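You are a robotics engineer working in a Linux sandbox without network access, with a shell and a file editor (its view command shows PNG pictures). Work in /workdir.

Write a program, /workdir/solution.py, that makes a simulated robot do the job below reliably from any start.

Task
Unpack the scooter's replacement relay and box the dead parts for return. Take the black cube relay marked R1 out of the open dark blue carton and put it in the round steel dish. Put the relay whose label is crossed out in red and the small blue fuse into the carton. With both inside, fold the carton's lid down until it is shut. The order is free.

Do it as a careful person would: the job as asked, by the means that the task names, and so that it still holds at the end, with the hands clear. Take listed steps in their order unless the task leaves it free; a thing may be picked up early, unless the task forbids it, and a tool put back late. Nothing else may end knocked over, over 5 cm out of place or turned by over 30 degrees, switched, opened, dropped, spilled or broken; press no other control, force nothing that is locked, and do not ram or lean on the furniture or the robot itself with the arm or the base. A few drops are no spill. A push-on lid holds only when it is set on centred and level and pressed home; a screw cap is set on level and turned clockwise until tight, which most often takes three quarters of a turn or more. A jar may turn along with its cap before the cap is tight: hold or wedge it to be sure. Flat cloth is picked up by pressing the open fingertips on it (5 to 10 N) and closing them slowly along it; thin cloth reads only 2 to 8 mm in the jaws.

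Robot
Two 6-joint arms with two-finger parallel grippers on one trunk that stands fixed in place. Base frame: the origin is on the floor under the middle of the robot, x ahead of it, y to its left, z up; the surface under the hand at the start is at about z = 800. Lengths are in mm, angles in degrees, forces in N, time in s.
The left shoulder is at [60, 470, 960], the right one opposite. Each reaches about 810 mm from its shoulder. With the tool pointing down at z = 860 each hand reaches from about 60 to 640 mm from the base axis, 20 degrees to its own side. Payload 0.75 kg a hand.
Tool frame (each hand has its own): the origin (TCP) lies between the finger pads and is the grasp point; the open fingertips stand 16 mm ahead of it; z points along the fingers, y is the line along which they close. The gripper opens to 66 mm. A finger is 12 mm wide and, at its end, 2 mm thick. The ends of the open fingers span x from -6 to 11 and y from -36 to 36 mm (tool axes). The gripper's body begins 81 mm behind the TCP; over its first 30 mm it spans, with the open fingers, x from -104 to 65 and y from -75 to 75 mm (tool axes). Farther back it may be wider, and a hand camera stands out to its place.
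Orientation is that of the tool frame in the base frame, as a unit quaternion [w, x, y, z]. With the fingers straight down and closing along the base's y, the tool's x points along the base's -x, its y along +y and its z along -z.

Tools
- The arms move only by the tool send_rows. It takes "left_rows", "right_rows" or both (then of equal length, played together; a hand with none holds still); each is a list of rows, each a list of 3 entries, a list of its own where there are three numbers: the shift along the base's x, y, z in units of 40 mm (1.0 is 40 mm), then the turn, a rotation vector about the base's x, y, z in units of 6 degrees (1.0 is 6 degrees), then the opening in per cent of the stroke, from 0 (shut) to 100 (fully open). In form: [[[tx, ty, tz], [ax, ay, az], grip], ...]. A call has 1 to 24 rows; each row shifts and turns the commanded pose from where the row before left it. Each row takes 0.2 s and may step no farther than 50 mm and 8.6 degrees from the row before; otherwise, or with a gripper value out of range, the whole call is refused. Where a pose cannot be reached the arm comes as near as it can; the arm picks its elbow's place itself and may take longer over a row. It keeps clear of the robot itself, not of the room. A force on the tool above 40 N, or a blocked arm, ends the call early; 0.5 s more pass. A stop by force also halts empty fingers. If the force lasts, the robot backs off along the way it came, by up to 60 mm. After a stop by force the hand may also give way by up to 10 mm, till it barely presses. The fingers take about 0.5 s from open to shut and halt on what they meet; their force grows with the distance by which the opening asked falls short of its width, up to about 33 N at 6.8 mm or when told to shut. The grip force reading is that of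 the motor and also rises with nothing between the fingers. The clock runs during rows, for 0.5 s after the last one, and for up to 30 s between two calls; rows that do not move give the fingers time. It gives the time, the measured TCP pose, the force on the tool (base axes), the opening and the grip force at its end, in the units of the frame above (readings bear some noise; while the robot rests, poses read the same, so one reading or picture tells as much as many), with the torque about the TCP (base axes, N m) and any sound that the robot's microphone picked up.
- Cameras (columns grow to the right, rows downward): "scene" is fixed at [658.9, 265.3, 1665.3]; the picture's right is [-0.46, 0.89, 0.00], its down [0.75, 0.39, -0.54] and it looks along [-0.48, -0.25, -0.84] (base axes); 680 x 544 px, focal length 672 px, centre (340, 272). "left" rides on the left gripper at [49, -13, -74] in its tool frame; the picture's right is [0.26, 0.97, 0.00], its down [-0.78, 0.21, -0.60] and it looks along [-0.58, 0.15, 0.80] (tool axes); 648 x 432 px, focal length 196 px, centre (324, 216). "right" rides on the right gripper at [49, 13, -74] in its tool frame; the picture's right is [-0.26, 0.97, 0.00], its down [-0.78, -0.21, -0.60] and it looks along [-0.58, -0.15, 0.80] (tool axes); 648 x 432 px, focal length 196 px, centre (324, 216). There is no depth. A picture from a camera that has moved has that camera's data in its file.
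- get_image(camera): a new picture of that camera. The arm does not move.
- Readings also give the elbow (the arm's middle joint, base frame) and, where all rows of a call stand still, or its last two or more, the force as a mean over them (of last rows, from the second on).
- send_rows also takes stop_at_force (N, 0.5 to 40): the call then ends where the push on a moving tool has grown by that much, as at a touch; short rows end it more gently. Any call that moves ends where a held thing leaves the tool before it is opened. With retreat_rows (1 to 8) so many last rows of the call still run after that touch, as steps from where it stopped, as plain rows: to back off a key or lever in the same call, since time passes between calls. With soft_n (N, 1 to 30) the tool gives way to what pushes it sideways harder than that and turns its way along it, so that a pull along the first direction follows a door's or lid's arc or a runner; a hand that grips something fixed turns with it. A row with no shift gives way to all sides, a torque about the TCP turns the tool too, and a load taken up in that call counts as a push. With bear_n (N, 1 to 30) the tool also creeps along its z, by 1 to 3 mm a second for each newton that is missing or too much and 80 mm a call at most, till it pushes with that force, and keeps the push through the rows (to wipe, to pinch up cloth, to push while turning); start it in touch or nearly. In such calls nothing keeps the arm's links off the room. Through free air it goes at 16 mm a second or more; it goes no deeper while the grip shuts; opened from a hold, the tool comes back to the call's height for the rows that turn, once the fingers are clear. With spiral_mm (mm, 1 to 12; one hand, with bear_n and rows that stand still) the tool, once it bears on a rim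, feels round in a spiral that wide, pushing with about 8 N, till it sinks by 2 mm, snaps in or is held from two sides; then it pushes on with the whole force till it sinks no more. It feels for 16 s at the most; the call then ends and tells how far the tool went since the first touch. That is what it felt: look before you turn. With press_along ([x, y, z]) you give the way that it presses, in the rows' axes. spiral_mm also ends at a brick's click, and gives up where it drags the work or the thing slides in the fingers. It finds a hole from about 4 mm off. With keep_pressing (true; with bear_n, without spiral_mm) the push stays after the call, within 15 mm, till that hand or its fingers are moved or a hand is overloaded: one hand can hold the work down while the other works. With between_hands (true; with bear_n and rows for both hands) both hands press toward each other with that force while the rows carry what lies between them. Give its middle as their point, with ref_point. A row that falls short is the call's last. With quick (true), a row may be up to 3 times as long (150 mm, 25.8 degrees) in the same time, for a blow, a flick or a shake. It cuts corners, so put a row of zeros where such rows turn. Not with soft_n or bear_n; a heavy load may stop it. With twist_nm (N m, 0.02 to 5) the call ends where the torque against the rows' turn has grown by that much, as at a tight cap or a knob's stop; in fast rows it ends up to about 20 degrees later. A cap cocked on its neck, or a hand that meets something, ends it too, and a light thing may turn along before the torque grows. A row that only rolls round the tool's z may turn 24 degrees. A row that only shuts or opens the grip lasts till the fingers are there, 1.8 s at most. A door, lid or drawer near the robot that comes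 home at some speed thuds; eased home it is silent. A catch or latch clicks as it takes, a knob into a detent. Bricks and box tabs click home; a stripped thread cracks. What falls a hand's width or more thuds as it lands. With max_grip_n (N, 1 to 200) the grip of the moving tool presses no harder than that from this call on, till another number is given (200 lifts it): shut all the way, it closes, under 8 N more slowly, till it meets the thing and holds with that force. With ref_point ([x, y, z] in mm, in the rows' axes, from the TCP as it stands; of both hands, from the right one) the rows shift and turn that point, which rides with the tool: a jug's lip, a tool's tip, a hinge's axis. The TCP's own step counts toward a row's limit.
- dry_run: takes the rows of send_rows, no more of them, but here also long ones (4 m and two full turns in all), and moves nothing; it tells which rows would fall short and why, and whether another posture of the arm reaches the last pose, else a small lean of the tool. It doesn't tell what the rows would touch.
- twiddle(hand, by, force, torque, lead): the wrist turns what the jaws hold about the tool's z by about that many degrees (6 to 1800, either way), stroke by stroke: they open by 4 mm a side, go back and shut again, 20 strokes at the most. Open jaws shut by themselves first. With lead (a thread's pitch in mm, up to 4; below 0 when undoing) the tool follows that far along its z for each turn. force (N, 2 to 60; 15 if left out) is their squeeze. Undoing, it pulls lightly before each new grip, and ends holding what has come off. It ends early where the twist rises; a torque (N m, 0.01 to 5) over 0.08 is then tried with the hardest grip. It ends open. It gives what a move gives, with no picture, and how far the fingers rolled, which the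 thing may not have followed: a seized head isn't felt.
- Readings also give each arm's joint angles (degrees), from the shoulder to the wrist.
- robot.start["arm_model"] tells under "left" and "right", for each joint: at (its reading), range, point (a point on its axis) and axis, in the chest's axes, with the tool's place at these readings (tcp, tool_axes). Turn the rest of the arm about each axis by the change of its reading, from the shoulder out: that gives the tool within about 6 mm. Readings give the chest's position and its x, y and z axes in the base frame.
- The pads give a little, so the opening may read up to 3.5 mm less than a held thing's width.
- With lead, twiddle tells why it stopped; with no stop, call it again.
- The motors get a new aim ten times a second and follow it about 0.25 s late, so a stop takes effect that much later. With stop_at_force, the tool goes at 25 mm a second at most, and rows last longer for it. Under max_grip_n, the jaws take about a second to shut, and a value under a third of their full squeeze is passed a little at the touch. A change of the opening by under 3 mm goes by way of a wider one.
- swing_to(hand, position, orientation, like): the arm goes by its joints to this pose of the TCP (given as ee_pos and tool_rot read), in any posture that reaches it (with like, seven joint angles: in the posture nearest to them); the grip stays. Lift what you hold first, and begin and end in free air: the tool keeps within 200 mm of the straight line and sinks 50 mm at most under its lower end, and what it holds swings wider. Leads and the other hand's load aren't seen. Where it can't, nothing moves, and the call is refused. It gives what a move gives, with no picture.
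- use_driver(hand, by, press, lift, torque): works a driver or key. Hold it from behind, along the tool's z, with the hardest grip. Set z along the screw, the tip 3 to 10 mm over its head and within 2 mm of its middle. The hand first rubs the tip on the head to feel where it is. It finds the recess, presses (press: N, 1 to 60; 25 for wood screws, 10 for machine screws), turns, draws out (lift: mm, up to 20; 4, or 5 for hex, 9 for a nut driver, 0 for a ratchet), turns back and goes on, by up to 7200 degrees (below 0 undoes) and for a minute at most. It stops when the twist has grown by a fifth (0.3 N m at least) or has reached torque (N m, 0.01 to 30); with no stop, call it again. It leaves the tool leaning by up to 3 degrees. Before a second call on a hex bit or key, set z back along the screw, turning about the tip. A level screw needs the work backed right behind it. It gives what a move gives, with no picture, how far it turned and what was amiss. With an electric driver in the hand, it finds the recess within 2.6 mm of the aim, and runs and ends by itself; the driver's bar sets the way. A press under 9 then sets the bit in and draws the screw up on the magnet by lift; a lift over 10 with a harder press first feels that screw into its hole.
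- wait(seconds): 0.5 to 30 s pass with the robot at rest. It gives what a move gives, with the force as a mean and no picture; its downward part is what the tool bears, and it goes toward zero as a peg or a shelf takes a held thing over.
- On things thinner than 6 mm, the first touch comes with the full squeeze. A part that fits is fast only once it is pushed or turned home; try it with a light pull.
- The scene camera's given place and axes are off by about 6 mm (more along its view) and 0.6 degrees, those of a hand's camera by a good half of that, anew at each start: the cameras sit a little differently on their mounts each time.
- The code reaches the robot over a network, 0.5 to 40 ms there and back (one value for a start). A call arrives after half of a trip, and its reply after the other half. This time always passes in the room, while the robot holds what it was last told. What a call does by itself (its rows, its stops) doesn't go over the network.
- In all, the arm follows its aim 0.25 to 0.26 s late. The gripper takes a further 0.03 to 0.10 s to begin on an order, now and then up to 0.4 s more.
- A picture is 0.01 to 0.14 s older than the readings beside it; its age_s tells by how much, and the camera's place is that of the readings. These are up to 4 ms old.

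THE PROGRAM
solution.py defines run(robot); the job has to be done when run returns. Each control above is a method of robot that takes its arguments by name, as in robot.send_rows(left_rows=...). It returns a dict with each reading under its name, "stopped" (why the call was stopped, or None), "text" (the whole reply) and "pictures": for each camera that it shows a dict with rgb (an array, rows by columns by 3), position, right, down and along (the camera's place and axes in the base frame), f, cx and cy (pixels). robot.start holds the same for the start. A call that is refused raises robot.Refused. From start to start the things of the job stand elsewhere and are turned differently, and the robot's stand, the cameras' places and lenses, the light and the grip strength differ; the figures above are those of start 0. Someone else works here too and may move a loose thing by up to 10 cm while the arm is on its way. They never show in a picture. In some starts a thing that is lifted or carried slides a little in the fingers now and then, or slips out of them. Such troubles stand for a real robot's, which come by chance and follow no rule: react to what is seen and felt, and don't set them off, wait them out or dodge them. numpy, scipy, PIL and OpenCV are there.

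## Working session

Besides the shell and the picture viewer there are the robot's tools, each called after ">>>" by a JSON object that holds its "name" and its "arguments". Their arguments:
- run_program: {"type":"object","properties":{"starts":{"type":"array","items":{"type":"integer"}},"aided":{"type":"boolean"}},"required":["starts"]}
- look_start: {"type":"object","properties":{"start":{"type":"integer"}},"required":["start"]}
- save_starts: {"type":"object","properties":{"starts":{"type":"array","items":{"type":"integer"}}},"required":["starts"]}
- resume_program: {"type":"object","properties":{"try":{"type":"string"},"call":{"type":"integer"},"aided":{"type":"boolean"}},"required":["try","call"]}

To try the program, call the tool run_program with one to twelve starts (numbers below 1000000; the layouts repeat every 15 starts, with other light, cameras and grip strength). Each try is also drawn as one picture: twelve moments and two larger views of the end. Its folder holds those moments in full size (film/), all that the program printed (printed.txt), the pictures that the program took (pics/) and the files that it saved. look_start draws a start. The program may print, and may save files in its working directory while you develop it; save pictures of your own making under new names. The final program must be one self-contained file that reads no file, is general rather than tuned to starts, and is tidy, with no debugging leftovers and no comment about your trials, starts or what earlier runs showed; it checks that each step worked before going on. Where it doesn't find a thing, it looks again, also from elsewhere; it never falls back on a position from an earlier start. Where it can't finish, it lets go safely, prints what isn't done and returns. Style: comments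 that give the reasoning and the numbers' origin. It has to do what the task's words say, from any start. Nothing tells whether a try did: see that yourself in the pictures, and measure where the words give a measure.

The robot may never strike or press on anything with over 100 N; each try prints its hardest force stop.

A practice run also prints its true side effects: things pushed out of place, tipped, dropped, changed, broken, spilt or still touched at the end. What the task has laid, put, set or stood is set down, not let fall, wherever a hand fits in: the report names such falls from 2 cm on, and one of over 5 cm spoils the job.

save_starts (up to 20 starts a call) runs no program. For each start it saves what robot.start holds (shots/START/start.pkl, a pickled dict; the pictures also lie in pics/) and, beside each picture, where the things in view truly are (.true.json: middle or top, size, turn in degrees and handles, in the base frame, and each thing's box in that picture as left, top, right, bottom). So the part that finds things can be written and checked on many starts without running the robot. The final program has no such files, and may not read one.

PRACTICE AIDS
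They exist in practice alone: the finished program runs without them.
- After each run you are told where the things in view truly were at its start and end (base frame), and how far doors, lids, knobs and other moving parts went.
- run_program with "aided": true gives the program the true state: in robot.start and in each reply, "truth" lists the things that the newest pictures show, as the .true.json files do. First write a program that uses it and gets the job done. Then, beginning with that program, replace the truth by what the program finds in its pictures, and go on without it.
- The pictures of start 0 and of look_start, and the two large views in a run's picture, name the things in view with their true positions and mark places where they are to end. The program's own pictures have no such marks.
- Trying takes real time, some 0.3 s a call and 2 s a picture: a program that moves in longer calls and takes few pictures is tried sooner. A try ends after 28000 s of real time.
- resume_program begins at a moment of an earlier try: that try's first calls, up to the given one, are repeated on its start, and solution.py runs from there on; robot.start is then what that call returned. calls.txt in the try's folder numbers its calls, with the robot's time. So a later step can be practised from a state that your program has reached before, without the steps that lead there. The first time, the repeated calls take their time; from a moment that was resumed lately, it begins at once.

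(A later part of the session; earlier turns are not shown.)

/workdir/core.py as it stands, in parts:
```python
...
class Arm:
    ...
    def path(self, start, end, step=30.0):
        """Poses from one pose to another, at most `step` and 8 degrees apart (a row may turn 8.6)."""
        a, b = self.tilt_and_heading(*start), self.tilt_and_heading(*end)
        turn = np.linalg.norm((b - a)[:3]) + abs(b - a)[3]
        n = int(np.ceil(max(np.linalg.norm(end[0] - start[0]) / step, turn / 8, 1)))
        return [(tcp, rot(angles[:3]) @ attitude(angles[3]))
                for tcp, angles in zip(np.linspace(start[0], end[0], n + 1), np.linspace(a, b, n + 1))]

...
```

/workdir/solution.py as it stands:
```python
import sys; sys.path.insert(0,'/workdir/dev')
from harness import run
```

View /workdir/dev/m1.png

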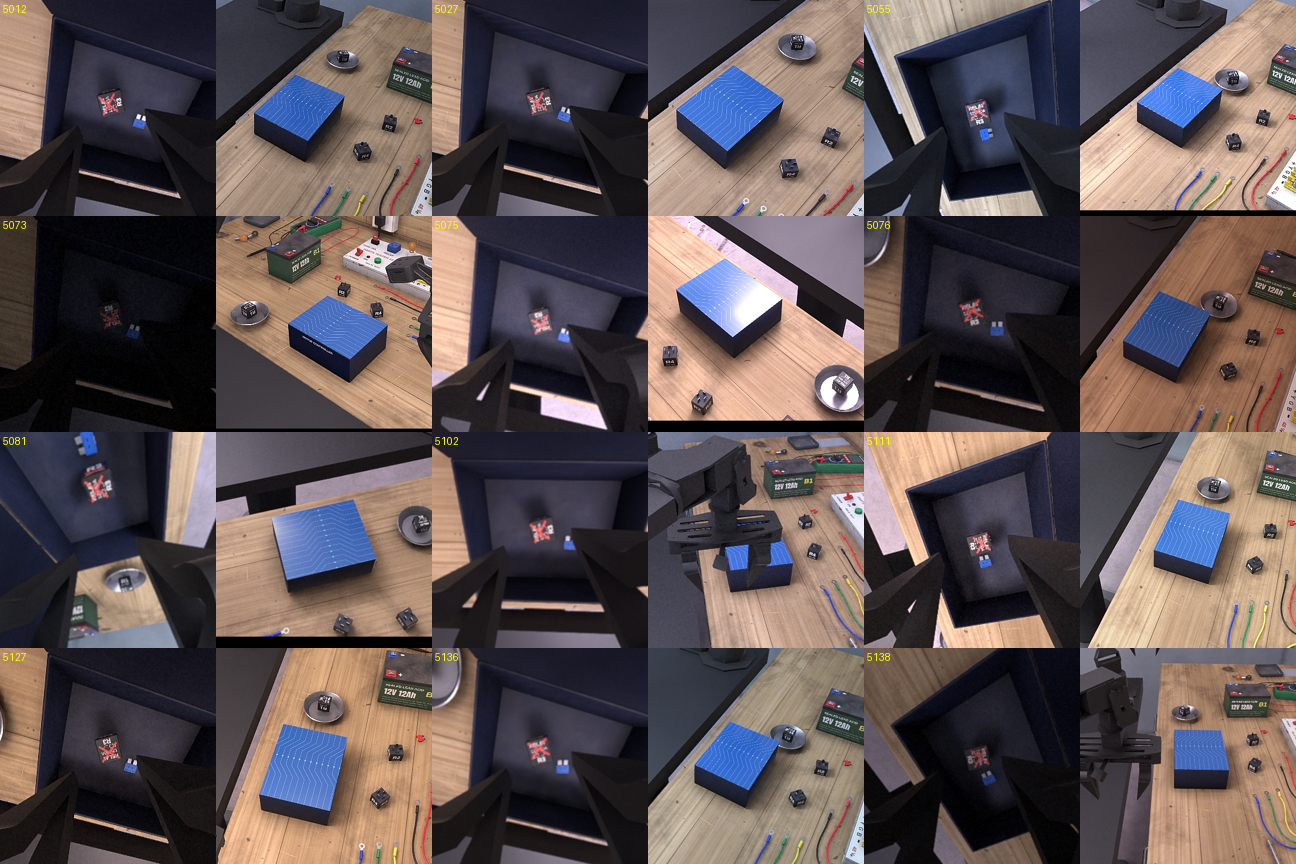

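```bash
cd /workdir && cat > dev/exp_dark.py <<'E'
# development only: all cameras are made as dark and grainy as the darkest one seen
import sys; sys.path.insert(0,'/workdir/dev')
import harness, numpy as np
rng=np.random.default_rng(0)
def dim(rep):
    for c,p in rep['pictures'].items():
        a=np.asarray(p['rgb'],np.float32);p['rgb']=np.clip(a*0.40+rng.normal(0,2.0,a.shape),0,255).astype(np.uint8)
    return rep
class R:
    def __init__(s,r): s.r=r;s.start=dim(r.start);s.Refused=r.Refused;s.send_rows=r.send_rows
    def get_image(s,camera): return dim(s.r.get_image(camera=camera))
def run(robot): harness.run(R(robot))
E
cp dev/exp_dark.py solution.py
```

```text
(no output)
```

>>> {"name": "run_program", "arguments": {"starts": [5003,5065,5104,5126], "aided": true}}

```text
start 5003: the program ran to its end; ended at 211 s after 222 calls; force stops 0; side effects: none; picture: runs/034_start5003/film.png
truly, at the start (base frame, mm): relay middle [390.0, 50.0, 824.0], turned -90.0 degrees; steel dish middle [357.0, 339.0, 812.0], turned 21.0 degrees; crossed-out relay middle [446.0, -279.0, 820.0], turned -101.0 degrees; controller carton top [390.0, 50.0, 804.0], turned -90.0 degrees; blown fuse middle [347.0, -130.0, 802.0], turned -90.0 degrees; controller carton middle [390.0, 50.0, 836.0], turned -90.0 degrees; carton lid middle [472.0, 50.0, 949.0], turned to 95.0 degrees (shut 0.0, open 170.0); relay middle [580.0, 180.0, 820.0], turned -76.0 degrees; relay middle [560.0, 50.0, 820.0], turned -40.0 degrees; blue ring lug middle [541.0, -76.0, 803.0], turned -85.0 degrees
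truly, at the end (base frame, mm): relay middle [355.0, 341.0, 824.0], turned -45.0 degrees; steel dish middle [357.0, 339.0, 812.0], turned 21.0 degrees; controller carton middle [389.0, 52.0, 836.0], turned -90.0 degrees; carton lid middle [389.0, 52.0, 874.0], turned to -0.0 degrees (shut 0.0, open 170.0); socket wrench middle [565.0, -284.0, 806.0], turned -82.0 degrees; right bench drawer middle [405.0, -240.0, 684.0], slid to 0.0 (shut 0.0, open 320.0); lead battery middle [590.0, 390.0, 851.0], turned 2.0 degrees
truly, parts that move: carton lid turns from 0 (shut) to 170 (open) degrees: 95 at the start, -0 to 95 on the way, -0 at the end; left bench drawer slides from 0 (shut) to 320 (open) mm: 0 at the start, 0 to 0 on the way, 0 at the end; right bench drawer slides from 0 (shut) to 320 (open) mm: 0 at the start, 0 to 0 on the way, 0 at the end; tester power switch turns from -16 (shut) to 16 (open) degrees: -16 at the start, -16 to -16 on the way, -16 at the end; relay test button slides from 0 (shut) to 4 (open) mm: -0 at the start, -0 to -0 on the way, -0 at the end
The relay R1 is in its place.
The blue fuse is in its place.
The crossed-out relay is in its place.
The lid is shut.
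calls 222 pics 38 cpu 23

start 5065: the program ran to its end; ended at 206 s after 215 calls; force stops 0; side effects: none; picture: runs/034_start5065/film.png
truly, at the start (base frame, mm): relay middle [340.0, 50.0, 824.0], turned -90.0 degrees; steel dish middle [298.0, 302.0, 812.0], turned 126.0 degrees; crossed-out relay middle [448.0, -182.0, 820.0], turned 10.0 degrees; controller carton top [340.0, 50.0, 804.0], turned -90.0 degrees; blown fuse middle [297.0, -130.0, 802.0], turned -90.0 degrees; controller carton middle [340.0, 50.0, 836.0], turned -90.0 degrees; carton lid middle [422.0, 50.0, 949.0], turned to 95.0 degrees (shut 0.0, open 170.0); blue ring lug middle [491.0, -76.0, 803.0], turned -85.0 degrees; relay middle [510.0, 50.0, 820.0], turned -40.0 degrees; green ring lug middle [525.0, -64.0, 803.0], turned -89.0 degrees; relay middle [530.0, 180.0, 820.0], turned -76.0 degrees; yellow ring lug middle [559.0, -52.0, 803.0], turned -93.0 degrees; socket wrench middle [515.0, -284.0, 806.0], turned -82.0 degrees
truly, at the end (base frame, mm): relay middle [296.0, 305.0, 824.0], turned -89.0 degrees; steel dish middle [298.0, 302.0, 812.0], turned 126.0 degrees; controller carton middle [337.0, 55.0, 836.0], turned -91.0 degrees; carton lid middle [337.0, 55.0, 874.0], turned to -0.0 degrees (shut 0.0, open 170.0); socket wrench middle [515.0, -284.0, 806.0], turned -82.0 degrees; lead battery middle [540.0, 390.0, 851.0], turned 2.0 degrees; right bench drawer middle [355.0, -240.0, 684.0], slid to 0.0 (shut 0.0, open 320.0); insulating tape middle [520.0, -440.0, 809.0], turned -90.0 degrees; relay middle [530.0, 180.0, 820.0], turned -76.0 degrees; left bench drawer middle [355.0, 440.0, 684.0], slid to 0.0 (shut 0.0, open 320.0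); red bench probe middle [528.0, 454.0, 805.0], turned -174.0 degrees; blue ring lug middle [491.0, -76.0, 803.0], turned -85.0 degrees
truly, parts that move: carton lid turns from 0 (shut) to 170 (open) degrees: 95 at the start, -0 to 95.3 on the way, -0 at the end; left bench drawer slides from 0 (shut) to 320 (open) mm: 0 at the start, 0 to 0 on the way, 0 at the end; right bench drawer slides from 0 (shut) to 320 (open) mm: 0 at the start, 0 to 0 on the way, 0 at the end; tester power switch turns from -16 (shut) to 16 (open) degrees: -16 at the start, -16 to -16 on the way, -16 at the end; relay test button slides from 0 (shut) to 4 (open) mm: -0 at the start, -0 to -0 on the way, -0 at the end
The relay R1 is in its place.
The blue fuse is in its place.
The crossed-out relay is in its place.
The lid is shut.
calls 215 pics 36 cpu 25

start 5104: the program ran to its end; ended at 216 s after 217 calls; force stops 0; side effects: none; picture: runs/034_start5104/film.png
truly, at the start (base frame, mm): relay middle [340.0, 0.0, 824.0], turned -90.0 degrees; steel dish middle [347.0, 261.0, 812.0], turned -44.0 degrees; crossed-out relay middle [441.0, -225.0, 820.0], turned -58.0 degrees; controller carton top [340.0, 0.0, 804.0], turned -90.0 degrees; blown fuse middle [297.0, -180.0, 802.0], turned -90.0 degrees; controller carton middle [340.0, 0.0, 836.0], turned -90.0 degrees; carton lid middle [422.0, 0.0, 949.0], turned to 95.0 degrees (shut 0.0, open 170.0); relay middle [510.0, 0.0, 820.0], turned -40.0 degrees; blue ring lug middle [491.0, -126.0, 803.0], turned -85.0 degrees; relay middle [530.0, 130.0, 820.0], turned -76.0 degrees; green ring lug middle [525.0, -114.0, 803.0], turned -89.0 degrees; yellow ring lug middle [559.0, -102.0, 803.0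], turned -93.0 degrees
truly, at the end (base frame, mm): relay middle [347.0, 262.0, 824.0], turned -90.0 degrees; steel dish middle [347.0, 261.0, 812.0], turned -44.0 degrees; controller carton middle [338.0, 3.0, 836.0], turned -91.0 degrees; carton lid middle [338.0, 3.0, 874.0], turned to -0.0 degrees (shut 0.0, open 170.0); lead battery middle [540.0, 340.0, 851.0], turned 2.0 degrees; socket wrench middle [515.0, -334.0, 806.0], turned -81.0 degrees; right bench drawer middle [355.0, -290.0, 684.0], slid to 0.0 (shut 0.0, open 320.0); left bench drawer middle [355.0, 390.0, 684.0], slid to 0.0 (shut 0.0, open 320.0); red bench probe middle [528.0, 404.0, 805.0], turned -174.0 degrees; blue ring lug middle [491.0, -126.0, 803.0], turned -85.0 degrees; insulating tape middle [520.0, -490.0, 809.0], turned -90.0 degrees; relay middle [530.0, 130.0, 820.0], turned -76.0 degrees; blue phase wire middle [573.0, -229.0, 804.0]
truly, parts that move: carton lid turns from 0 (shut) to 170 (open) degrees: 95 at the start, -0 to 95.1 on the way, -0 at the end; left bench drawer slides from 0 (shut) to 320 (open) mm: 0 at the start, 0 to 0 on the way, 0 at the end; right bench drawer slides from 0 (shut) to 320 (open) mm: 0 at the start, 0 to 0 on the way, 0 at the end; tester power switch turns from -16 (shut) to 16 (open) degrees: -16 at the start, -16 to -16 on the way, -16 at the end; relay test button slides from 0 (shut) to 4 (open) mm: -0 at the start, -0 to -0 on the way, -0 at the end
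The relay R1 is in its place.
The blue fuse is in its place.
The crossed-out relay is in its place.
The lid is shut.
calls 217 pics 38 cpu 29

start 5126: the program ran to its end; ended at 216 s after 227 calls; force stops 0; side effects: none; picture: runs/034_start5126/film.png
truly, at the start (base frame, mm): relay middle [390.0, 50.0, 824.0], turned -90.0 degrees; steel dish middle [388.0, 290.0, 812.0], turned -88.0 degrees; crossed-out relay middle [430.0, -209.0, 820.0], turned -51.0 degrees; controller carton top [390.0, 50.0, 804.0], turned -90.0 degrees; blown fuse middle [347.0, -130.0, 802.0], turned -90.0 degrees; controller carton middle [390.0, 50.0, 836.0], turned -90.0 degrees; carton lid middle [472.0, 50.0, 949.0], turned to 95.0 degrees (shut 0.0, open 170.0); blue ring lug middle [541.0, -76.0, 803.0], turned -85.0 degrees; relay middle [560.0, 50.0, 820.0], turned -40.0 degrees; green ring lug middle [575.0, -64.0, 803.0], turned -89.0 degrees
truly, at the end (base frame, mm): relay middle [389.0, 292.0, 824.0], turned -90.0 degrees; steel dish middle [389.0, 289.0, 812.0], turned -88.0 degrees; controller carton middle [388.0, 54.0, 836.0], turned -90.0 degrees; carton lid middle [388.0, 54.0, 874.0], turned to -0.0 degrees (shut 0.0, open 170.0); socket wrench middle [565.0, -284.0, 806.0], turned -81.0 degrees; right bench drawer middle [405.0, -240.0, 684.0], slid to 0.0 (shut 0.0, open 320.0); lead battery middle [590.0, 390.0, 851.0], turned 2.0 degrees
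truly, parts that move: carton lid turns from 0 (shut) to 170 (open) degrees: 95 at the start, -0 to 95.1 on the way, -0 at the end; right bench drawer slides from 0 (shut) to 320 (open) mm: 0 at the start, 0 to 0 on the way, 0 at the end; left bench drawer slides from 0 (shut) to 320 (open) mm: 0 at the start, 0 to 0 on the way, 0 at the end; tester power switch turns from -16 (shut) to 16 (open) degrees: -16 at the start, -16 to -16 on the way, -16 at the end
The relay R1 is in its place.
The blue fuse is in its place.
The crossed-out relay is in its place.
The lid is shut.
calls 227 pics 38 cpu 23
```

```bash
cd /workdir && cat src/a_head.py src/b_vision.py src/c_arm.py src/d_plan.py src/e_job.py | cmp - core.py && echo "core.py is current"; ls runs | tail -5; cp dev/exp_slip.py solution.py
```

```text
core.py is current
033_start5138
034_start5003
034_start5065
034_start5104
034_start5126
```

>>> {"name": "run_program", "arguments": {"starts": [5020,5022,5024,5028,5033,5041], "aided": true}}

```text
start 5020: the program ran to its end; ended at 326 s after 314 calls; force stops 0; side effects: none; picture: runs/035_start5020/film.png
truly, at the start (base frame, mm): relay middle [340.0, 50.0, 824.0], turned -90.0 degrees; steel dish middle [298.0, 302.0, 812.0], turned 126.0 degrees; crossed-out relay middle [448.0, -182.0, 820.0], turned 10.0 degrees; controller carton top [340.0, 50.0, 804.0], turned -90.0 degrees; blown fuse middle [297.0, -130.0, 802.0], turned -90.0 degrees; controller carton middle [340.0, 50.0, 836.0], turned -90.0 degrees; carton lid middle [422.0, 50.0, 949.0], turned to 95.0 degrees (shut 0.0, open 170.0); relay middle [530.0, 180.0, 820.0], turned -76.0 degrees; blue ring lug middle [491.0, -76.0, 803.0], turned -85.0 degrees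; relay middle [510.0, 50.0, 820.0], turned -40.0 degrees; green ring lug middle [525.0, -64.0, 803.0], turned -89.0 degrees; lead battery middle [540.0, 390.0, 851.0], turned 2.0 degrees; yellow ring lug middle [559.0, -52.0, 803.0], turned -93.0 degrees; car fuse middle [587.0, 248.0, 802.0], turned -60.0 degrees; socket wrench middle [515.0, -284.0, 806.0], turned -82.0 degrees
truly, at the end (base frame, mm): relay middle [295.0, 298.0, 818.0], turned -97.0 degrees; steel dish middle [297.0, 303.0, 812.0], turned 126.0 degrees; controller carton middle [338.0, 53.0, 836.0], turned -90.0 degrees; carton lid middle [338.0, 53.0, 874.0], turned to -0.0 degrees (shut 0.0, open 170.0); socket wrench middle [515.0, -284.0, 806.0], turned -82.0 degrees; lead battery middle [540.0, 390.0, 851.0], turned 2.0 degrees; right bench drawer middle [355.0, -240.0, 684.0], slid to 0.0 (shut 0.0, open 320.0); insulating tape middle [520.0, -440.0, 809.0], turned -90.0 degrees; relay middle [530.0, 180.0, 820.0], turned -76.0 degrees; left bench drawer middle [355.0, 440.0, 684.0], slid to 0.0 (shut 0.0, open 320.0); red bench probe middle [528.0, 454.0, 805.0], turned -174.0 degrees; blue ring lug middle [491.0, -76.0, 803.0], turned -85.0 degrees
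truly, parts that move: carton lid turns from 0 (shut) to 170 (open) degrees: 95 at the start, -0 to 95 on the way, -0 at the end; left bench drawer slides from 0 (shut) to 320 (open) mm: 0 at the start, 0 to 0 on the way, 0 at the end; right bench drawer slides from 0 (shut) to 320 (open) mm: 0 at the start, 0 to 0 on the way, 0 at the end; tester power switch turns from -16 (shut) to 16 (open) degrees: -16 at the start, -16 to -16 on the way, -16 at the end; relay test button slides from 0 (shut) to 4 (open) mm: -0 at the start, -0 to -0 on the way, -0 at the end
Setback: the relay R1 slipped out of the fingers.
The relay R1 is in its place.
Setback: the blue fuse slipped out of the fingers.
The blue fuse is in its place.
Setback: the crossed-out relay slipped out of the fingers.
The crossed-out relay is in its place.
The lid is shut.
calls 314 pics 52 cpu 59

start 5022: the program ran to its end; ended at 387 s after 369 calls; force stops 0; side effects: relay held was dropped, not set down; fuse was dropped, not set down; relay was let fall 9 cm into its place; blown fuse was let fall 11 cm into its place; picture: runs/035_start5022/film.png
truly, at the start (base frame, mm): relay middle [340.0, 0.0, 824.0], turned -90.0 degrees; steel dish middle [336.0, 223.0, 812.0], turned 6.0 degrees; crossed-out relay middle [445.0, -176.0, 820.0], turned -93.0 degrees; controller carton top [340.0, 0.0, 804.0], turned -90.0 degrees; blown fuse middle [297.0, -180.0, 802.0], turned -90.0 degrees; controller carton middle [340.0, 0.0, 836.0], turned -90.0 degrees; carton lid middle [422.0, 0.0, 949.0], turned to 95.0 degrees (shut 0.0, open 170.0); blue ring lug middle [491.0, -126.0, 803.0], turned -85.0 degrees; relay middle [530.0, 130.0, 820.0], turned -76.0 degrees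; relay middle [510.0, 0.0, 820.0], turned -40.0 degrees; green ring lug middle [525.0, -114.0, 803.0], turned -89.0 degrees; yellow ring lug middle [559.0, -102.0, 803.0], turned -93.0 degrees
truly, at the end (base frame, mm): relay middle [336.0, 222.0, 818.0], turned -50.0 degrees; steel dish middle [334.0, 226.0, 812.0], turned 7.0 degrees; controller carton middle [335.0, -6.0, 836.0], turned -90.0 degrees; carton lid middle [335.0, -6.0, 874.0], turned to -0.0 degrees (shut 0.0, open 170.0); socket wrench middle [515.0, -334.0, 806.0], turned -82.0 degrees; lead battery middle [540.0, 340.0, 851.0], turned 2.0 degrees; right bench drawer middle [355.0, -290.0, 684.0], slid to 0.0 (shut 0.0, open 320.0); blue ring lug middle [491.0, -126.0, 803.0], turned -85.0 degrees; left bench drawer middle [355.0, 390.0, 684.0], slid to 0.0 (shut 0.0, open 320.0); red bench probe middle [528.0, 404.0, 805.0], turned -174.0 degrees; insulating tape middle [520.0, -490.0, 809.0], turned -90.0 degrees; green ring lug middle [525.0, -114.0, 803.0], turned -89.0 degrees; blue phase wire middle [573.0, -229.0, 804.0]; relay middle [530.0, 130.0, 820.0], turned -76.0 degrees
truly, parts that move: carton lid turns from 0 (shut) to 170 (open) degrees: 95 at the start, -0 to 95.1 on the way, -0 at the end; left bench drawer slides from 0 (shut) to 320 (open) mm: 0 at the start, 0 to 0 on the way, 0 at the end; right bench drawer slides from 0 (shut) to 320 (open) mm: 0 at the start, 0 to 0 on the way, 0 at the end; tester power switch turns from -16 (shut) to 16 (open) degrees: -16 at the start, -16 to -16 on the way, -16 at the end; relay test button slides from 0 (shut) to 4 (open) mm: -0 at the start, -0 to -0 on the way, -0 at the end
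Setback: the relay R1 slipped out of the fingers.
Setback: the relay R1 is not where it was.
The relay R1 is in its place.
Setback: the blue fuse slipped out of the fingers.
The blue fuse is in its place.
Setback: the crossed-out relay slipped out of the fingers.
The crossed-out relay is in its place.
The lid is shut.
calls 369 pics 80 cpu 66

start 5024: the program ran to its end; ended at 311 s after 315 calls; force stops 0; side effects: none; picture: runs/035_start5024/film.png
truly, at the start (base frame, mm): relay middle [390.0, 0.0, 824.0], turned -90.0 degrees; steel dish middle [403.0, 170.0, 812.0], turned 13.0 degrees; crossed-out relay middle [509.0, -223.0, 820.0], turned -39.0 degrees; controller carton top [390.0, 0.0, 804.0], turned -90.0 degrees; blown fuse middle [347.0, -180.0, 802.0], turned -90.0 degrees; controller carton middle [390.0, 0.0, 836.0], turned -90.0 degrees; carton lid middle [472.0, 0.0, 949.0], turned to 95.0 degrees (shut 0.0, open 170.0); blue ring lug middle [541.0, -126.0, 803.0], turned -85.0 degrees; relay middle [560.0, 0.0, 820.0], turned -40.0 degrees; green ring lug middle [575.0, -114.0, 803.0], turned -89.0 degrees; relay middle [580.0, 130.0, 820.0], turned -76.0 degrees; socket wrench middle [565.0, -334.0, 806.0], turned -82.0 degrees
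truly, at the end (base frame, mm): relay middle [402.0, 170.0, 824.0], turned -90.0 degrees; steel dish middle [402.0, 171.0, 812.0], turned 13.0 degrees; controller carton middle [386.0, 3.0, 836.0], turned -91.0 degrees; carton lid middle [386.0, 3.0, 874.0], turned to -0.0 degrees (shut 0.0, open 170.0); lead battery middle [590.0, 340.0, 851.0], turned 2.0 degrees; right bench drawer middle [405.0, -290.0, 684.0], slid to 0.0 (shut 0.0, open 320.0); socket wrench middle [565.0, -334.0, 806.0], turned -82.0 degrees; left bench drawer middle [405.0, 390.0, 684.0], slid to 0.0 (shut 0.0, open 320.0)
truly, parts that move: carton lid turns from 0 (shut) to 170 (open) degrees: 95 at the start, -0 to 95.1 on the way, -0 at the end; left bench drawer slides from 0 (shut) to 320 (open) mm: 0 at the start, 0 to 0 on the way, 0 at the end; right bench drawer slides from 0 (shut) to 320 (open) mm: 0 at the start, 0 to 0 on the way, 0 at the end; tester power switch turns from -16 (shut) to 16 (open) degrees: -16 at the start, -16 to -16 on the way, -16 at the end; relay test button slides from 0 (shut) to 4 (open) mm: -0 at the start, -0 to -0 on the way, -0 at the end
Setback: the relay R1 slipped out of the fingers.
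The relay R1 is in its place.
Setback: the blue fuse slipped out of the fingers.
The blue fuse is in its place.
Setback: the crossed-out relay slipped out of the fingers.
The crossed-out relay is in its place.
The lid is shut.
calls 315 pics 47 cpu 43

start 5028: the program ran to its end; ended at 493 s after 415 calls; force stops 0; side effects: relay is still touched; relay was dropped, not set down; fuse was dropped, not set down; crossed-out relay was let fall 10 cm into its place; blown fuse was let fall 13 cm into its place; picture: runs/035_start5028/film.png
truly, at the start (base frame, mm): relay middle [340.0, 0.0, 824.0], turned -90.0 degrees; steel dish middle [275.0, 257.0, 812.0], turned -133.0 degrees; crossed-out relay middle [385.0, -231.0, 820.0], turned 105.0 degrees; controller carton top [340.0, 0.0, 804.0], turned -90.0 degrees; blown fuse middle [297.0, -180.0, 802.0], turned -90.0 degrees; controller carton middle [340.0, 0.0, 836.0], turned -90.0 degrees; carton lid middle [422.0, 0.0, 949.0], turned to 95.0 degrees (shut 0.0, open 170.0); relay middle [510.0, 0.0, 820.0], turned -40.0 degrees; relay middle [530.0, 130.0, 820.0], turned -76.0 degrees; blue ring lug middle [491.0, -126.0, 803.0], turned -85.0 degrees; green ring lug middle [525.0, -114.0, 803.0], turned -89.0 degrees
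truly, at the end (base frame, mm): relay middle [273.0, 260.0, 824.0], turned -90.0 degrees; steel dish middle [275.0, 257.0, 812.0], turned -133.0 degrees; crossed-out relay middle [191.0, -267.0, 818.0], turned 90.0 degrees; controller carton top [339.0, -9.0, 804.0], turned -90.0 degrees; blown fuse middle [311.0, -24.0, 806.0], turned -89.0 degrees; controller carton middle [339.0, -9.0, 836.0], turned -90.0 degrees; carton lid middle [421.0, -9.0, 949.0], turned to 95.2 degrees (shut 0.0, open 170.0); lead battery middle [540.0, 340.0, 851.0], turned 2.0 degrees; socket wrench middle [515.0, -334.0, 806.0], turned -82.0 degrees; right bench drawer middle [355.0, -290.0, 684.0], slid to 0.0 (shut 0.0, open 320.0); left bench drawer middle [355.0, 390.0, 684.0], slid to 0.0 (shut 0.0, open 320.0); blue ring lug middle [491.0, -126.0, 803.0], turned -85.0 degrees; insulating tape middle [520.0, -490.0, 809.0], turned -90.0 degrees; relay middle [530.0, 130.0, 820.0], turned -76.0 degrees; blue phase wire middle [573.0, -229.0, 804.0]; green ring lug middle [525.0, -114.0, 803.0], turned -89.0 degrees
truly, parts that move: carton lid turns from 0 (shut) to 170 (open) degrees: 95 at the start, 95 to 95.2 on the way, 95.2 at the end; left bench drawer slides from 0 (shut) to 320 (open) mm: 0 at the start, 0 to 0 on the way, 0 at the end; right bench drawer slides from 0 (shut) to 320 (open) mm: 0 at the start, 0 to 0 on the way, 0 at the end; tester power switch turns from -16 (shut) to 16 (open) degrees: -16 at the start, -16 to -16 on the way, -16 at the end; relay test button slides from 0 (shut) to 4 (open) mm: -0 at the start, -0 to -0 on the way, -0 at the end
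Setback: the relay R1 slipped out of the fingers.
The relay R1 is in its place.
Setback: the blue fuse slipped out of the fingers.
The blue fuse is in its place.
Setback: the crossed-out relay slipped out of the fingers.
Setback: the crossed-out relay is nowhere to be seen.
Setback: the crossed-out relay is nowhere to be seen.
Setback: the crossed-out relay is nowhere to be seen.
Setback: the crossed-out relay is nowhere to be seen.
Setback: the crossed-out relay is nowhere to be seen.
Setback: the crossed-out relay is nowhere to be seen.
Setback: the crossed-out relay is nowhere to be seen.
Not done: the crossed-out relay is not in its place.
Not done: the lid is not shut.
calls 415 pics 140 cpu 84

start 5033: the program ran to its end; ended at 317 s after 317 calls; force stops 0; side effects: none; picture: runs/035_start5033/film.png
truly, at the start (base frame, mm): relay middle [390.0, 50.0, 824.0], turned -90.0 degrees; steel dish middle [357.0, 339.0, 812.0], turned 21.0 degrees; crossed-out relay middle [446.0, -279.0, 820.0], turned -101.0 degrees; controller carton top [390.0, 50.0, 804.0], turned -90.0 degrees; blown fuse middle [347.0, -130.0, 802.0], turned -90.0 degrees; controller carton middle [390.0, 50.0, 836.0], turned -90.0 degrees; carton lid middle [472.0, 50.0, 949.0], turned to 95.0 degrees (shut 0.0, open 170.0); blue ring lug middle [541.0, -76.0, 803.0], turned -85.0 degrees; relay middle [560.0, 50.0, 820.0], turned -40.0 degrees; green ring lug middle [575.0, -64.0, 803.0], turned -89.0 degrees; relay middle [580.0, 180.0, 820.0], turned -76.0 degrees
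truly, at the end (base frame, mm): relay middle [349.0, 346.0, 818.0], turned -41.0 degrees; steel dish middle [354.0, 343.0, 812.0], turned 23.0 degrees; controller carton middle [386.0, 48.0, 836.0], turned -90.0 degrees; carton lid middle [386.0, 48.0, 874.0], turned to -0.0 degrees (shut 0.0, open 170.0); socket wrench middle [565.0, -284.0, 806.0], turned -81.0 degrees; right bench drawer middle [405.0, -240.0, 684.0], slid to 0.0 (shut 0.0, open 320.0); lead battery middle [590.0, 390.0, 851.0], turned 2.0 degrees
truly, parts that move: carton lid turns from 0 (shut) to 170 (open) degrees: 95 at the start, -0 to 95.3 on the way, -0 at the end; left bench drawer slides from 0 (shut) to 320 (open) mm: 0 at the start, 0 to 0 on the way, 0 at the end; right bench drawer slides from 0 (shut) to 320 (open) mm: 0 at the start, 0 to 0 on the way, 0 at the end; tester power switch turns from -16 (shut) to 16 (open) degrees: -16 at the start, -16 to -16 on the way, -16 at the end; relay test button slides from 0 (shut) to 4 (open) mm: -0 at the start, -0 to -0 on the way, -0 at the end
Setback: the relay R1 slipped out of the fingers.
The relay R1 is in its place.
Setback: the blue fuse slipped out of the fingers.
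The blue fuse is in its place.
Setback: the crossed-out relay slipped out of the fingers.
The crossed-out relay is in its place.
The lid is shut.
calls 317 pics 53 cpu 48

start 5041: the program ran to its end; ended at 519 s after 417 calls; force stops 0; side effects: blown fuse was let fall 4 cm into its place; picture: runs/035_start5041/film.png
truly, at the start (base frame, mm): relay middle [340.0, 0.0, 824.0], turned -90.0 degrees; steel dish middle [339.0, 273.0, 812.0], turned 136.0 degrees; crossed-out relay middle [296.0, -262.0, 820.0], turned 140.0 degrees; controller carton top [340.0, 0.0, 804.0], turned -90.0 degrees; blown fuse middle [297.0, -180.0, 802.0], turned -90.0 degrees; controller carton middle [340.0, 0.0, 836.0], turned -90.0 degrees; carton lid middle [422.0, 0.0, 949.0], turned to 95.0 degrees (shut 0.0, open 170.0); relay middle [510.0, 0.0, 820.0], turned -40.0 degrees; relay middle [530.0, 130.0, 820.0], turned -76.0 degrees; blue ring lug middle [491.0, -126.0, 803.0], turned -85.0 degrees; green ring lug middle [525.0, -114.0, 803.0], turned -89.0 degrees
truly, at the end (base frame, mm): relay middle [337.0, 278.0, 824.0], turned -89.0 degrees; steel dish middle [339.0, 273.0, 812.0], turned 136.0 degrees; crossed-out relay middle [332.0, -16.0, 824.0], turned -104.0 degrees; controller carton top [340.0, 0.0, 804.0], turned -90.0 degrees; blown fuse middle [323.0, -93.0, 875.0], turned -90.0 degrees; controller carton middle [340.0, 0.0, 836.0], turned -90.0 degrees; carton lid middle [422.0, 0.0, 949.0], turned to 95.0 degrees (shut 0.0, open 170.0); socket wrench middle [515.0, -334.0, 806.0], turned -82.0 degrees; lead battery middle [540.0, 340.0, 851.0], turned 2.0 degrees; right bench drawer middle [355.0, -290.0, 684.0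], slid to 0.0 (shut 0.0, open 320.0); blue ring lug middle [491.0, -126.0, 803.0], turned -85.0 degrees; left bench drawer middle [355.0, 390.0, 684.0], slid to 0.0 (shut 0.0, open 320.0); red bench probe middle [528.0, 404.0, 805.0], turned -174.0 degrees; insulating tape middle [520.0, -490.0, 809.0], turned -90.0 degrees; relay middle [530.0, 130.0, 820.0], turned -76.0 degrees; green ring lug middle [525.0, -114.0, 803.0], turned -89.0 degrees
truly, parts that move: carton lid turns from 0 (shut) to 170 (open) degrees: 95 at the start, 95 to 95 on the way, 95 at the end; left bench drawer slides from 0 (shut) to 320 (open) mm: 0 at the start, 0 to 0 on the way, 0 at the end; right bench drawer slides from 0 (shut) to 320 (open) mm: 0 at the start, 0 to 0 on the way, 0 at the end; tester power switch turns from -16 (shut) to 16 (open) degrees: -16 at the start, -16 to -16 on the way, -16 at the end; relay test button slides from 0 (shut) to 4 (open) mm: -0 at the start, -0 to -0 on the way, -0 at the end
Setback: the relay R1 slipped out of the fingers.
The relay R1 is in its place.
Setback: the blue fuse slipped out of the fingers.
Setback: the blue fuse is not where it was.
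Setback: the blue fuse is not where it was.
Setback: the blue fuse is not where it was.
Setback: the blue fuse is not where it was.
Setback: the blue fuse is not where it was.
Setback: the blue fuse is not where it was.
Setback: the blue fuse is not where it was.
Setback: the crossed-out relay slipped out of the fingers.
The crossed-out relay is in its place.
Not done: the blue fuse is not in its place.
Not done: the lid is not shut.
calls 417 pics 148 cpu 100
```

```bash
cd /workdir && for r in 5022 5028 5041; do echo "== $r"; grep -n -E "TEST|Setback|in its place|plan |seen [a-z]|truth" runs/035_start$r/log.txt | awk '/TEST/{c=9} c>0{print; c--}' | sed -E 's/ dish .*//; s/steel d[^ ]* *[^ ]* *[^ ]* *[^ ]*//; s/control.*carton //' | cut -c1-210 | head -30; done
```

```text
== 5022
52:      TEST drop of relay R1 at row 7
54:Setback: the relay R1 slipped out of the fingers.
57:      truth relay[394. 413. 814.]-29.0/90  445. -176.  820.]-93.0/0 blown f[ 297. -180.  802.]-90.0/87 [422.   0. 949.]95.0/
58:      seen blue fu[ 295.1 -184.6  800. ]180 flat 0.70 crossed[ 447.5 -180.1  800. ]267 upright 0.90
61:      truth relay[394. 413. 814.]-29.0/90  445. -176.  820.]-93.0/0 blown f[ 297. -180.  802.]-90.0/87 [422.   0. 949.]95.0/
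62:      seen blue fu[ 295.  -185.1  800. ]176 flat 0.83 crossed[ 447.1 -181.2  800. ]266 upright 0.78
65:      truth relay[394. 413. 814.]-29.0/90  445. -176.  820.]-93.0/0 blown f[ 297. -180.  802.]-90.0/87 [422.   0. 949.]95.0/
66:      seen blue fu[ 295.1 -185.5  800. ]179 flat 0.81
69:      truth relay[394. 413. 814.]-29.0/90  445. -176.  820.]-93.0/0 blown f[ 297. -180.  802.]-90.0/87 [422.   0. 949.]95.0/
287:      TEST drop of blue fuse at row 4
289:Setback: the blue fuse slipped out of the fingers.
292:      truth relay[336. 222. 818.]-50.0/90  445. -176.  820.]-93.0/0 blown f[311. -10. 806.]-122.0/87 [422.   0. 949.]95.0/
293:      seen relay R[333.9 225.9 803. ]137 lying 0.92 blue fu[315.1 -13.9 804. ]151 flat 0.94 crossed[ 447.5 -180.1  800. ]267 upright 0.91
294:      plan left blue fuse c22.2 lean-5 side0 turn-180 open35
295:      plan right blue fuse c9.5 lean-10 side0 turn-180 open35
296:      plan right blue fuse c9.5 lean-10 side0 turn-180 open35
299:      truth relay[336. 222. 818.]-50.0/90  445. -176.  820.]-93.0/0 blown f[311. -10. 806.]-122.0/87 [422.   0. 949.]95.0/
300:      seen blue fu[314.5 -13.4 804. ]148 flat 0.91
417:      TEST drop of crossed-out relay at row 2
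419:Setback: the crossed-out relay slipped out of the fingers.
423:      truth relay[336. 222. 818.]-50.0/90  398. -187.  820.]-93.0/0 blown f[303. -30. 806.]-88.0/87 [420.  -2. 949.]95.1/
424:      seen relay R[333.9 225.9 803. ]137 lying 0.92 blue fu[308. -32. 804.]-176 flat 0.97 crossed[ 399.9 -191.   800. ]267 upright 0.89
425:      plan right crossed-out relay c2.3 lean15 side0 turn90 open44
426:      plan right crossed-out relay c2.3 lean15 side0 turn90 open44
429:      truth relay[336. 222. 818.]-50.0/90  398. -187.  820.]-93.0/0 blown f[303. -30. 806.]-88.0/87 [420.  -2. 949.]95.1/
431:      truth relay[336. 222. 818.]-50.0/90  398. -187.  820.]-93.0/0 [420.  -2. 949.]95.1/
432:      seen crossed[ 397.4 -190.5  800. ]267 upright 0.91
== 5028
54:      TEST drop of relay R1 at row 3
56:Setback: the relay R1 slipped out of the fingers.
61:      truth relay[338.   6. 824.]-90.0/0  385. -231.  820.]105.0/0 blown f[ 297. -180.  802.]-90.0/87 [422.   0. 949.]95.0/
62:      seen relay R[334.4   5.9 804. ]270 upright 0.88 blue fu[ 290.3 -182.1  800. ]-178 flat 0.86 crossed[ 381.9 -233.5  800. ]104 upright 0.84
63:      plan left relay R1 c1.0 lean5 side0 turn90 open44
64:      plan left relay R1 c1.0 lean5 side0 turn90 open44
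67:      truth relay[338.   6. 824.]-90.0/0  385. -231.  820.]105.0/0 blown f[ 297. -180.  802.]-90.0/87 [422.   0. 949.]95.0/
68:      seen blue fu[ 288.5 -183.3  800. ]175 flat 0.82 crossed[ 380.5 -235.4  800. ]104 upright 0.89 relay R[334.1   5.  804. ]269 upright 0.93
69:      plan left relay R1 c0.5 lean5 side0 turn90 open44
184:      TEST drop of blue fuse at row 5
186:Setback: the blue fuse slipped out of the fingers.
189:      truth relay[273. 260. 824.]-90.0/0  385. -231.  820.]105.0/0 blown f[332. -31. 806.]-77.0/87 [422.   0. 949.]95.0/
190:      seen crossed[ 381.9 -233.5  800. ]104 upright 0.84
193:      truth relay[273. 260. 824.]-90.0/0  385. -231.  820.]105.0/0 blown f[332. -31. 806.]-77.0/87 [422.   0. 949.]95.0/
194:      seen crossed[ 380.5 -235.   800. ]104 upright 0.89 relay R[270.3 261.2 803. ]270 upright 0.88 blue fu[324.1 -33.6 804. ]-167 flat 0.98
195:      plan left blue fuse c24.3 lean5 side0 turn-180 open35
196:      plan right blue fuse c10.9 lean-5 side0 turn-180 open35
198:      plan right blue fuse c10.9 lean-5 side0 turn-180 open35
309:      TEST drop of crossed-out relay at row 1
311:Setback: the crossed-out relay slipped out of the fingers.
314:      truth relay[273. 260. 824.]-90.0/0  191. -267.  818.]90.0/163 blown f[311. -24. 806.]-89.0/87 [421.  -9. 949.]95.2/
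315:      seen blue fu[303.8 -23.1 804. ]-179 flat 0.88
318:      truth relay[273. 260. 824.]-90.0/0  191. -267.  818.]90.0/163 blown f[311. -24. 806.]-89.0/87 [421.  -9. 949.]95.2/
319:      seen relay R[270.6 261.2 803. ]271 upright 0.84 blue fu[303.7 -25.1 804. ]178 flat 0.95
322:      truth relay[273. 260. 824.]-90.0/0  191. -267.  818.]90.0/163 blown f[311. -24. 806.]-89.0/87 [421.  -9. 949.]95.2/
323:      seen blue fu[303.9 -25.4 804. ]180 flat 0.97
326:      truth relay[273. 260. 824.]-90.0/0  191. -267.  818.]90.0/163 blown f[311. -24. 806.]-89.0/87 [421.  -9. 949.]95.2/
== 5041
52:      TEST drop of relay R1 at row 3
54:Setback: the relay R1 slipped out of the fingers.
57:      truth relay[340.  69. 824.]-90.0/0  296. -262.  820.]140.0/0 blown f[ 297. -180.  802.]-90.0/87 [422.   0. 949.]95.0/
58:      seen relay R[340.9  65.9 804. ]269 upright 0.80 blue fu[ 293.9 -184.6  800. ]-179 flat 0.70 crossed[ 296.5 -266.9  800. ]139 upright 0.81
59:      plan left relay R1 c20.1 lean10 side0 turn-180 open46
60:      plan left relay R1 c20.1 lean10 side0 turn-180 open46
63:      truth relay[340.  69. 824.]-90.0/0  296. -262.  820.]140.0/0 blown f[ 297. -180.  802.]-90.0/87 [422.   0. 949.]95.0/
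64:      seen crossed[ 296.4 -265.9  800. ]139 upright 0.82 relay R[341.9  65.4 804. ]268 upright 0.91
65:      plan left relay R1 c16.9 lean10 side0 turn-180 open46
174:      TEST drop of blue fuse at row 4
176:Setback: the blue fuse slipped out of the fingers.
179:      truth relay[337. 278. 824.]-89.0/0  296. -262.  820.]140.0/0 blown f[323. -93. 875.]-90.0/87 [422.   0. 949.]95.0/
180:      seen relay R[336.5 276.5 803. ]270 upright 0.87 blue fu[ 288.  -123.9  800. ]-177 flat 0.96 crossed[ 296.5 -267.   800. ]140 upright 0.81
181:      plan right blue fuse c24.7 lean-15 side0 turn90 open35
182:      plan right blue fuse c24.7 lean-15 side0 turn90 open35
185:      truth relay[337. 278. 824.]-89.0/0  296. -262.  820.]140.0/0 blown f[323. -93. 875.]-90.0/87 [422.   0. 949.]95.0/
187:Setback: the blue fuse is not where it was.
191:      truth relay[337. 278. 824.]-89.0/0  296. -262.  820.]140.0/0 blown f[323. -93. 875.]-90.0/87 [422.   0. 949.]95.0/
588:      TEST drop of crossed-out relay at row 2
590:Setback: the crossed-out relay slipped out of the fingers.
595:      truth relay[337. 278. 824.]-89.0/0  291. -267.  820.]140.0/0 blown f[323. -93. 875.]-90.0/87 [422.   0. 949.]95.0/
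599:      truth relay[337. 278. 824.]-89.0/0  291. -267.  820.]140.0/0 blown f[323. -93. 875.]-90.0/87 [422.   0. 949.]95.0/
603:      truth relay[337. 278. 824.]-89.0/0  291. -267.  820.]140.0/0 blown f[323. -93. 875.]-90.0/87 [422.   0. 949.]95.0/
604:      seen relay R[338.5 276.6 803. ]269 upright 0.90
607:      truth relay[337. 278. 824.]-89.0/0  291. -267.  820.]140.0/0 blown f[323. -93. 875.]-90.0/87 [422.   0. 949.]95.0/
609:      truth relay[337. 278. 824.]-89.0/0  291. -267.  820.]140.0/0 blown f[323. -93. 875.]-90.0/87 [422.   0. 949.]95.0/
610:      seen relay R[337.  275.6 803. ]270 upright 0.87
```

```bash
cd /workdir && python -c "
from PIL import Image
import glob
m=Image.new('RGB',(1360,544))
for i,s in enumerate((5028,5041)):
    f=sorted(glob.glob(f'runs/035_start{s}/pics/*_scene.png'))[-1];im=Image.open(f).convert('RGB');m.paste(im,(i*680,0))
m.save('dev/m1.png')"
```

```text
(no output)
```

View /workdir/dev/m1.png

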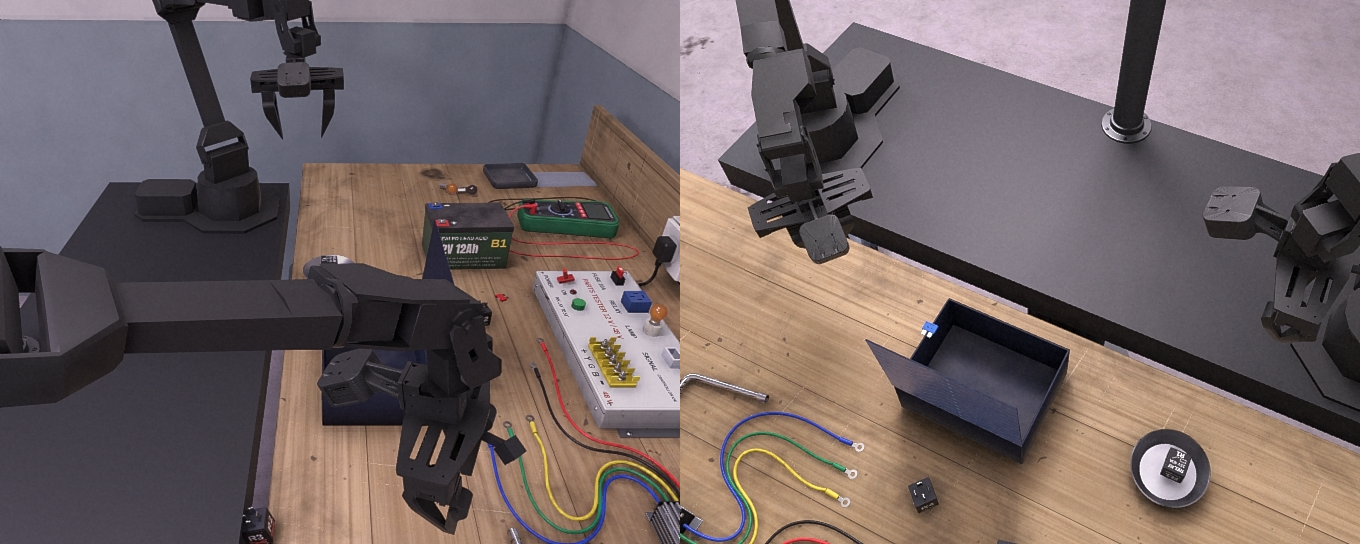

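```bash
cd /workdir && f=runs/035_start5022/log.txt; sed -n 53p $f | cut -c1-330; sed -n 288p $f | cut -c1-330; grep -E "set_down/(jaws|lower/shift)" $f | cut -c1-170; echo; grep -c -i thud $f; grep -n -i thud $f | cut -c1-60
```

```text
35 t40 l stow/put/travel/move n12 d[ -4.2 223.5  -6. ] p[334.5 219.9 960.3] h1 F[9.2, -11.6, 1.0] w0.0 g18.3 r393 ['heard: thud']
184 t201 r stow/put/travel/move n10 d[ 39.4 171.5  -5. ] p[330.8 -16.2 950.8] h0 F[-10.7, -18.9, -5.8] w0.0 g17.0 r557 ['heard: thud']
149 t170 l stow/put/set_down/lower/shift n1 d[ 0.   0.  11.5] p[341.5 216.2 829.4] h135 F[1.5, -1.9, -2.0] w30.0 g23.6 r369 
150 t171 l stow/put/set_down/jaws/shift n1 d[0. 0. 0.] p[340.2 217.5 829.5] h135 F[-1.9, 1.4, -2.4] w46.4 g0.1 r369 
243 t252 r stow/put/set_down/lower/shift n1 d[ 0.   0.  11.5] p[309.6 -27.7 823.9] h0 F[1.0, 1.9, 0.6] w18.2 g24.5 r538 
245 t254 r stow/put/set_down/jaws/shift n1 d[0. 0. 0.] p[307.  -32.1 825.1] h0 F[-5.6, -7.1, -4.1] w34.6 g0.0 r538 
335 t347 r stow/put/set_down/lower/shift n1 d[ 0.   0.  13.8] p[345.6   5.  838.1] h15 F[-2.3, -5.1, 0.1] w28.1 g24.2 r525 
336 t348 r stow/put/set_down/jaws/shift n1 d[0. 0. 0.] p[344.9   4.5 837.6] h15 F[-0.7, -1.1, 0.5] w44.1 g0.0 r524 

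3
53:35 t40 l stow/put/travel/move n12 d[ -4.2 223.5  -6. ] p[
288:184 t201 r stow/put/travel/move n10 d[ 39.4 171.5  -5. ]
418:282 t295 r stow/put/travel/move n8 d[-100.   -25.6    0.
```

```bash
cd /workdir && cp core.py solution.py && grep -n -i -E "start [0-9]|trial|debug|earlier run|TODO|[^_a-z]open\(|pickle|truth|sys\.|harness" solution.py; grep -n -E "^(import|from) |print\(" solution.py; awk 'length>120' solution.py | wc -l; wc -l solution.py; mkdir -p /tmp/iso && cp solution.py /tmp/iso && cd /tmp/iso && python -c "import solution; print(solution.run)"; python -c "print(sorted((60000+1001*k)%15 for k in range(1,16)))"
```

```text
8:import functools
9:import itertools
10:from collections import Counter, namedtuple
12:import cv2
13:import numpy as np
14:from scipy.ndimage import map_coordinates
15:from scipy.optimize import least_squares
16:from scipy.spatial.transform import Rotation
1379:                print(f"Setback: {why}.")
1387:            print("The lid is shut.")
1390:            print(f"The {step} is in its place.")
1419:                print(f"Not done: the {name} is not in its place.")
1421:            print("Not done: the lid is not shut.")
0
1425 solution.py
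<function run at 0x7f0f4d43d440>
[0, 1, 2, 3, 4, 5, 6, 7, 8, 9, 10, 11, 12, 13, 14]
```

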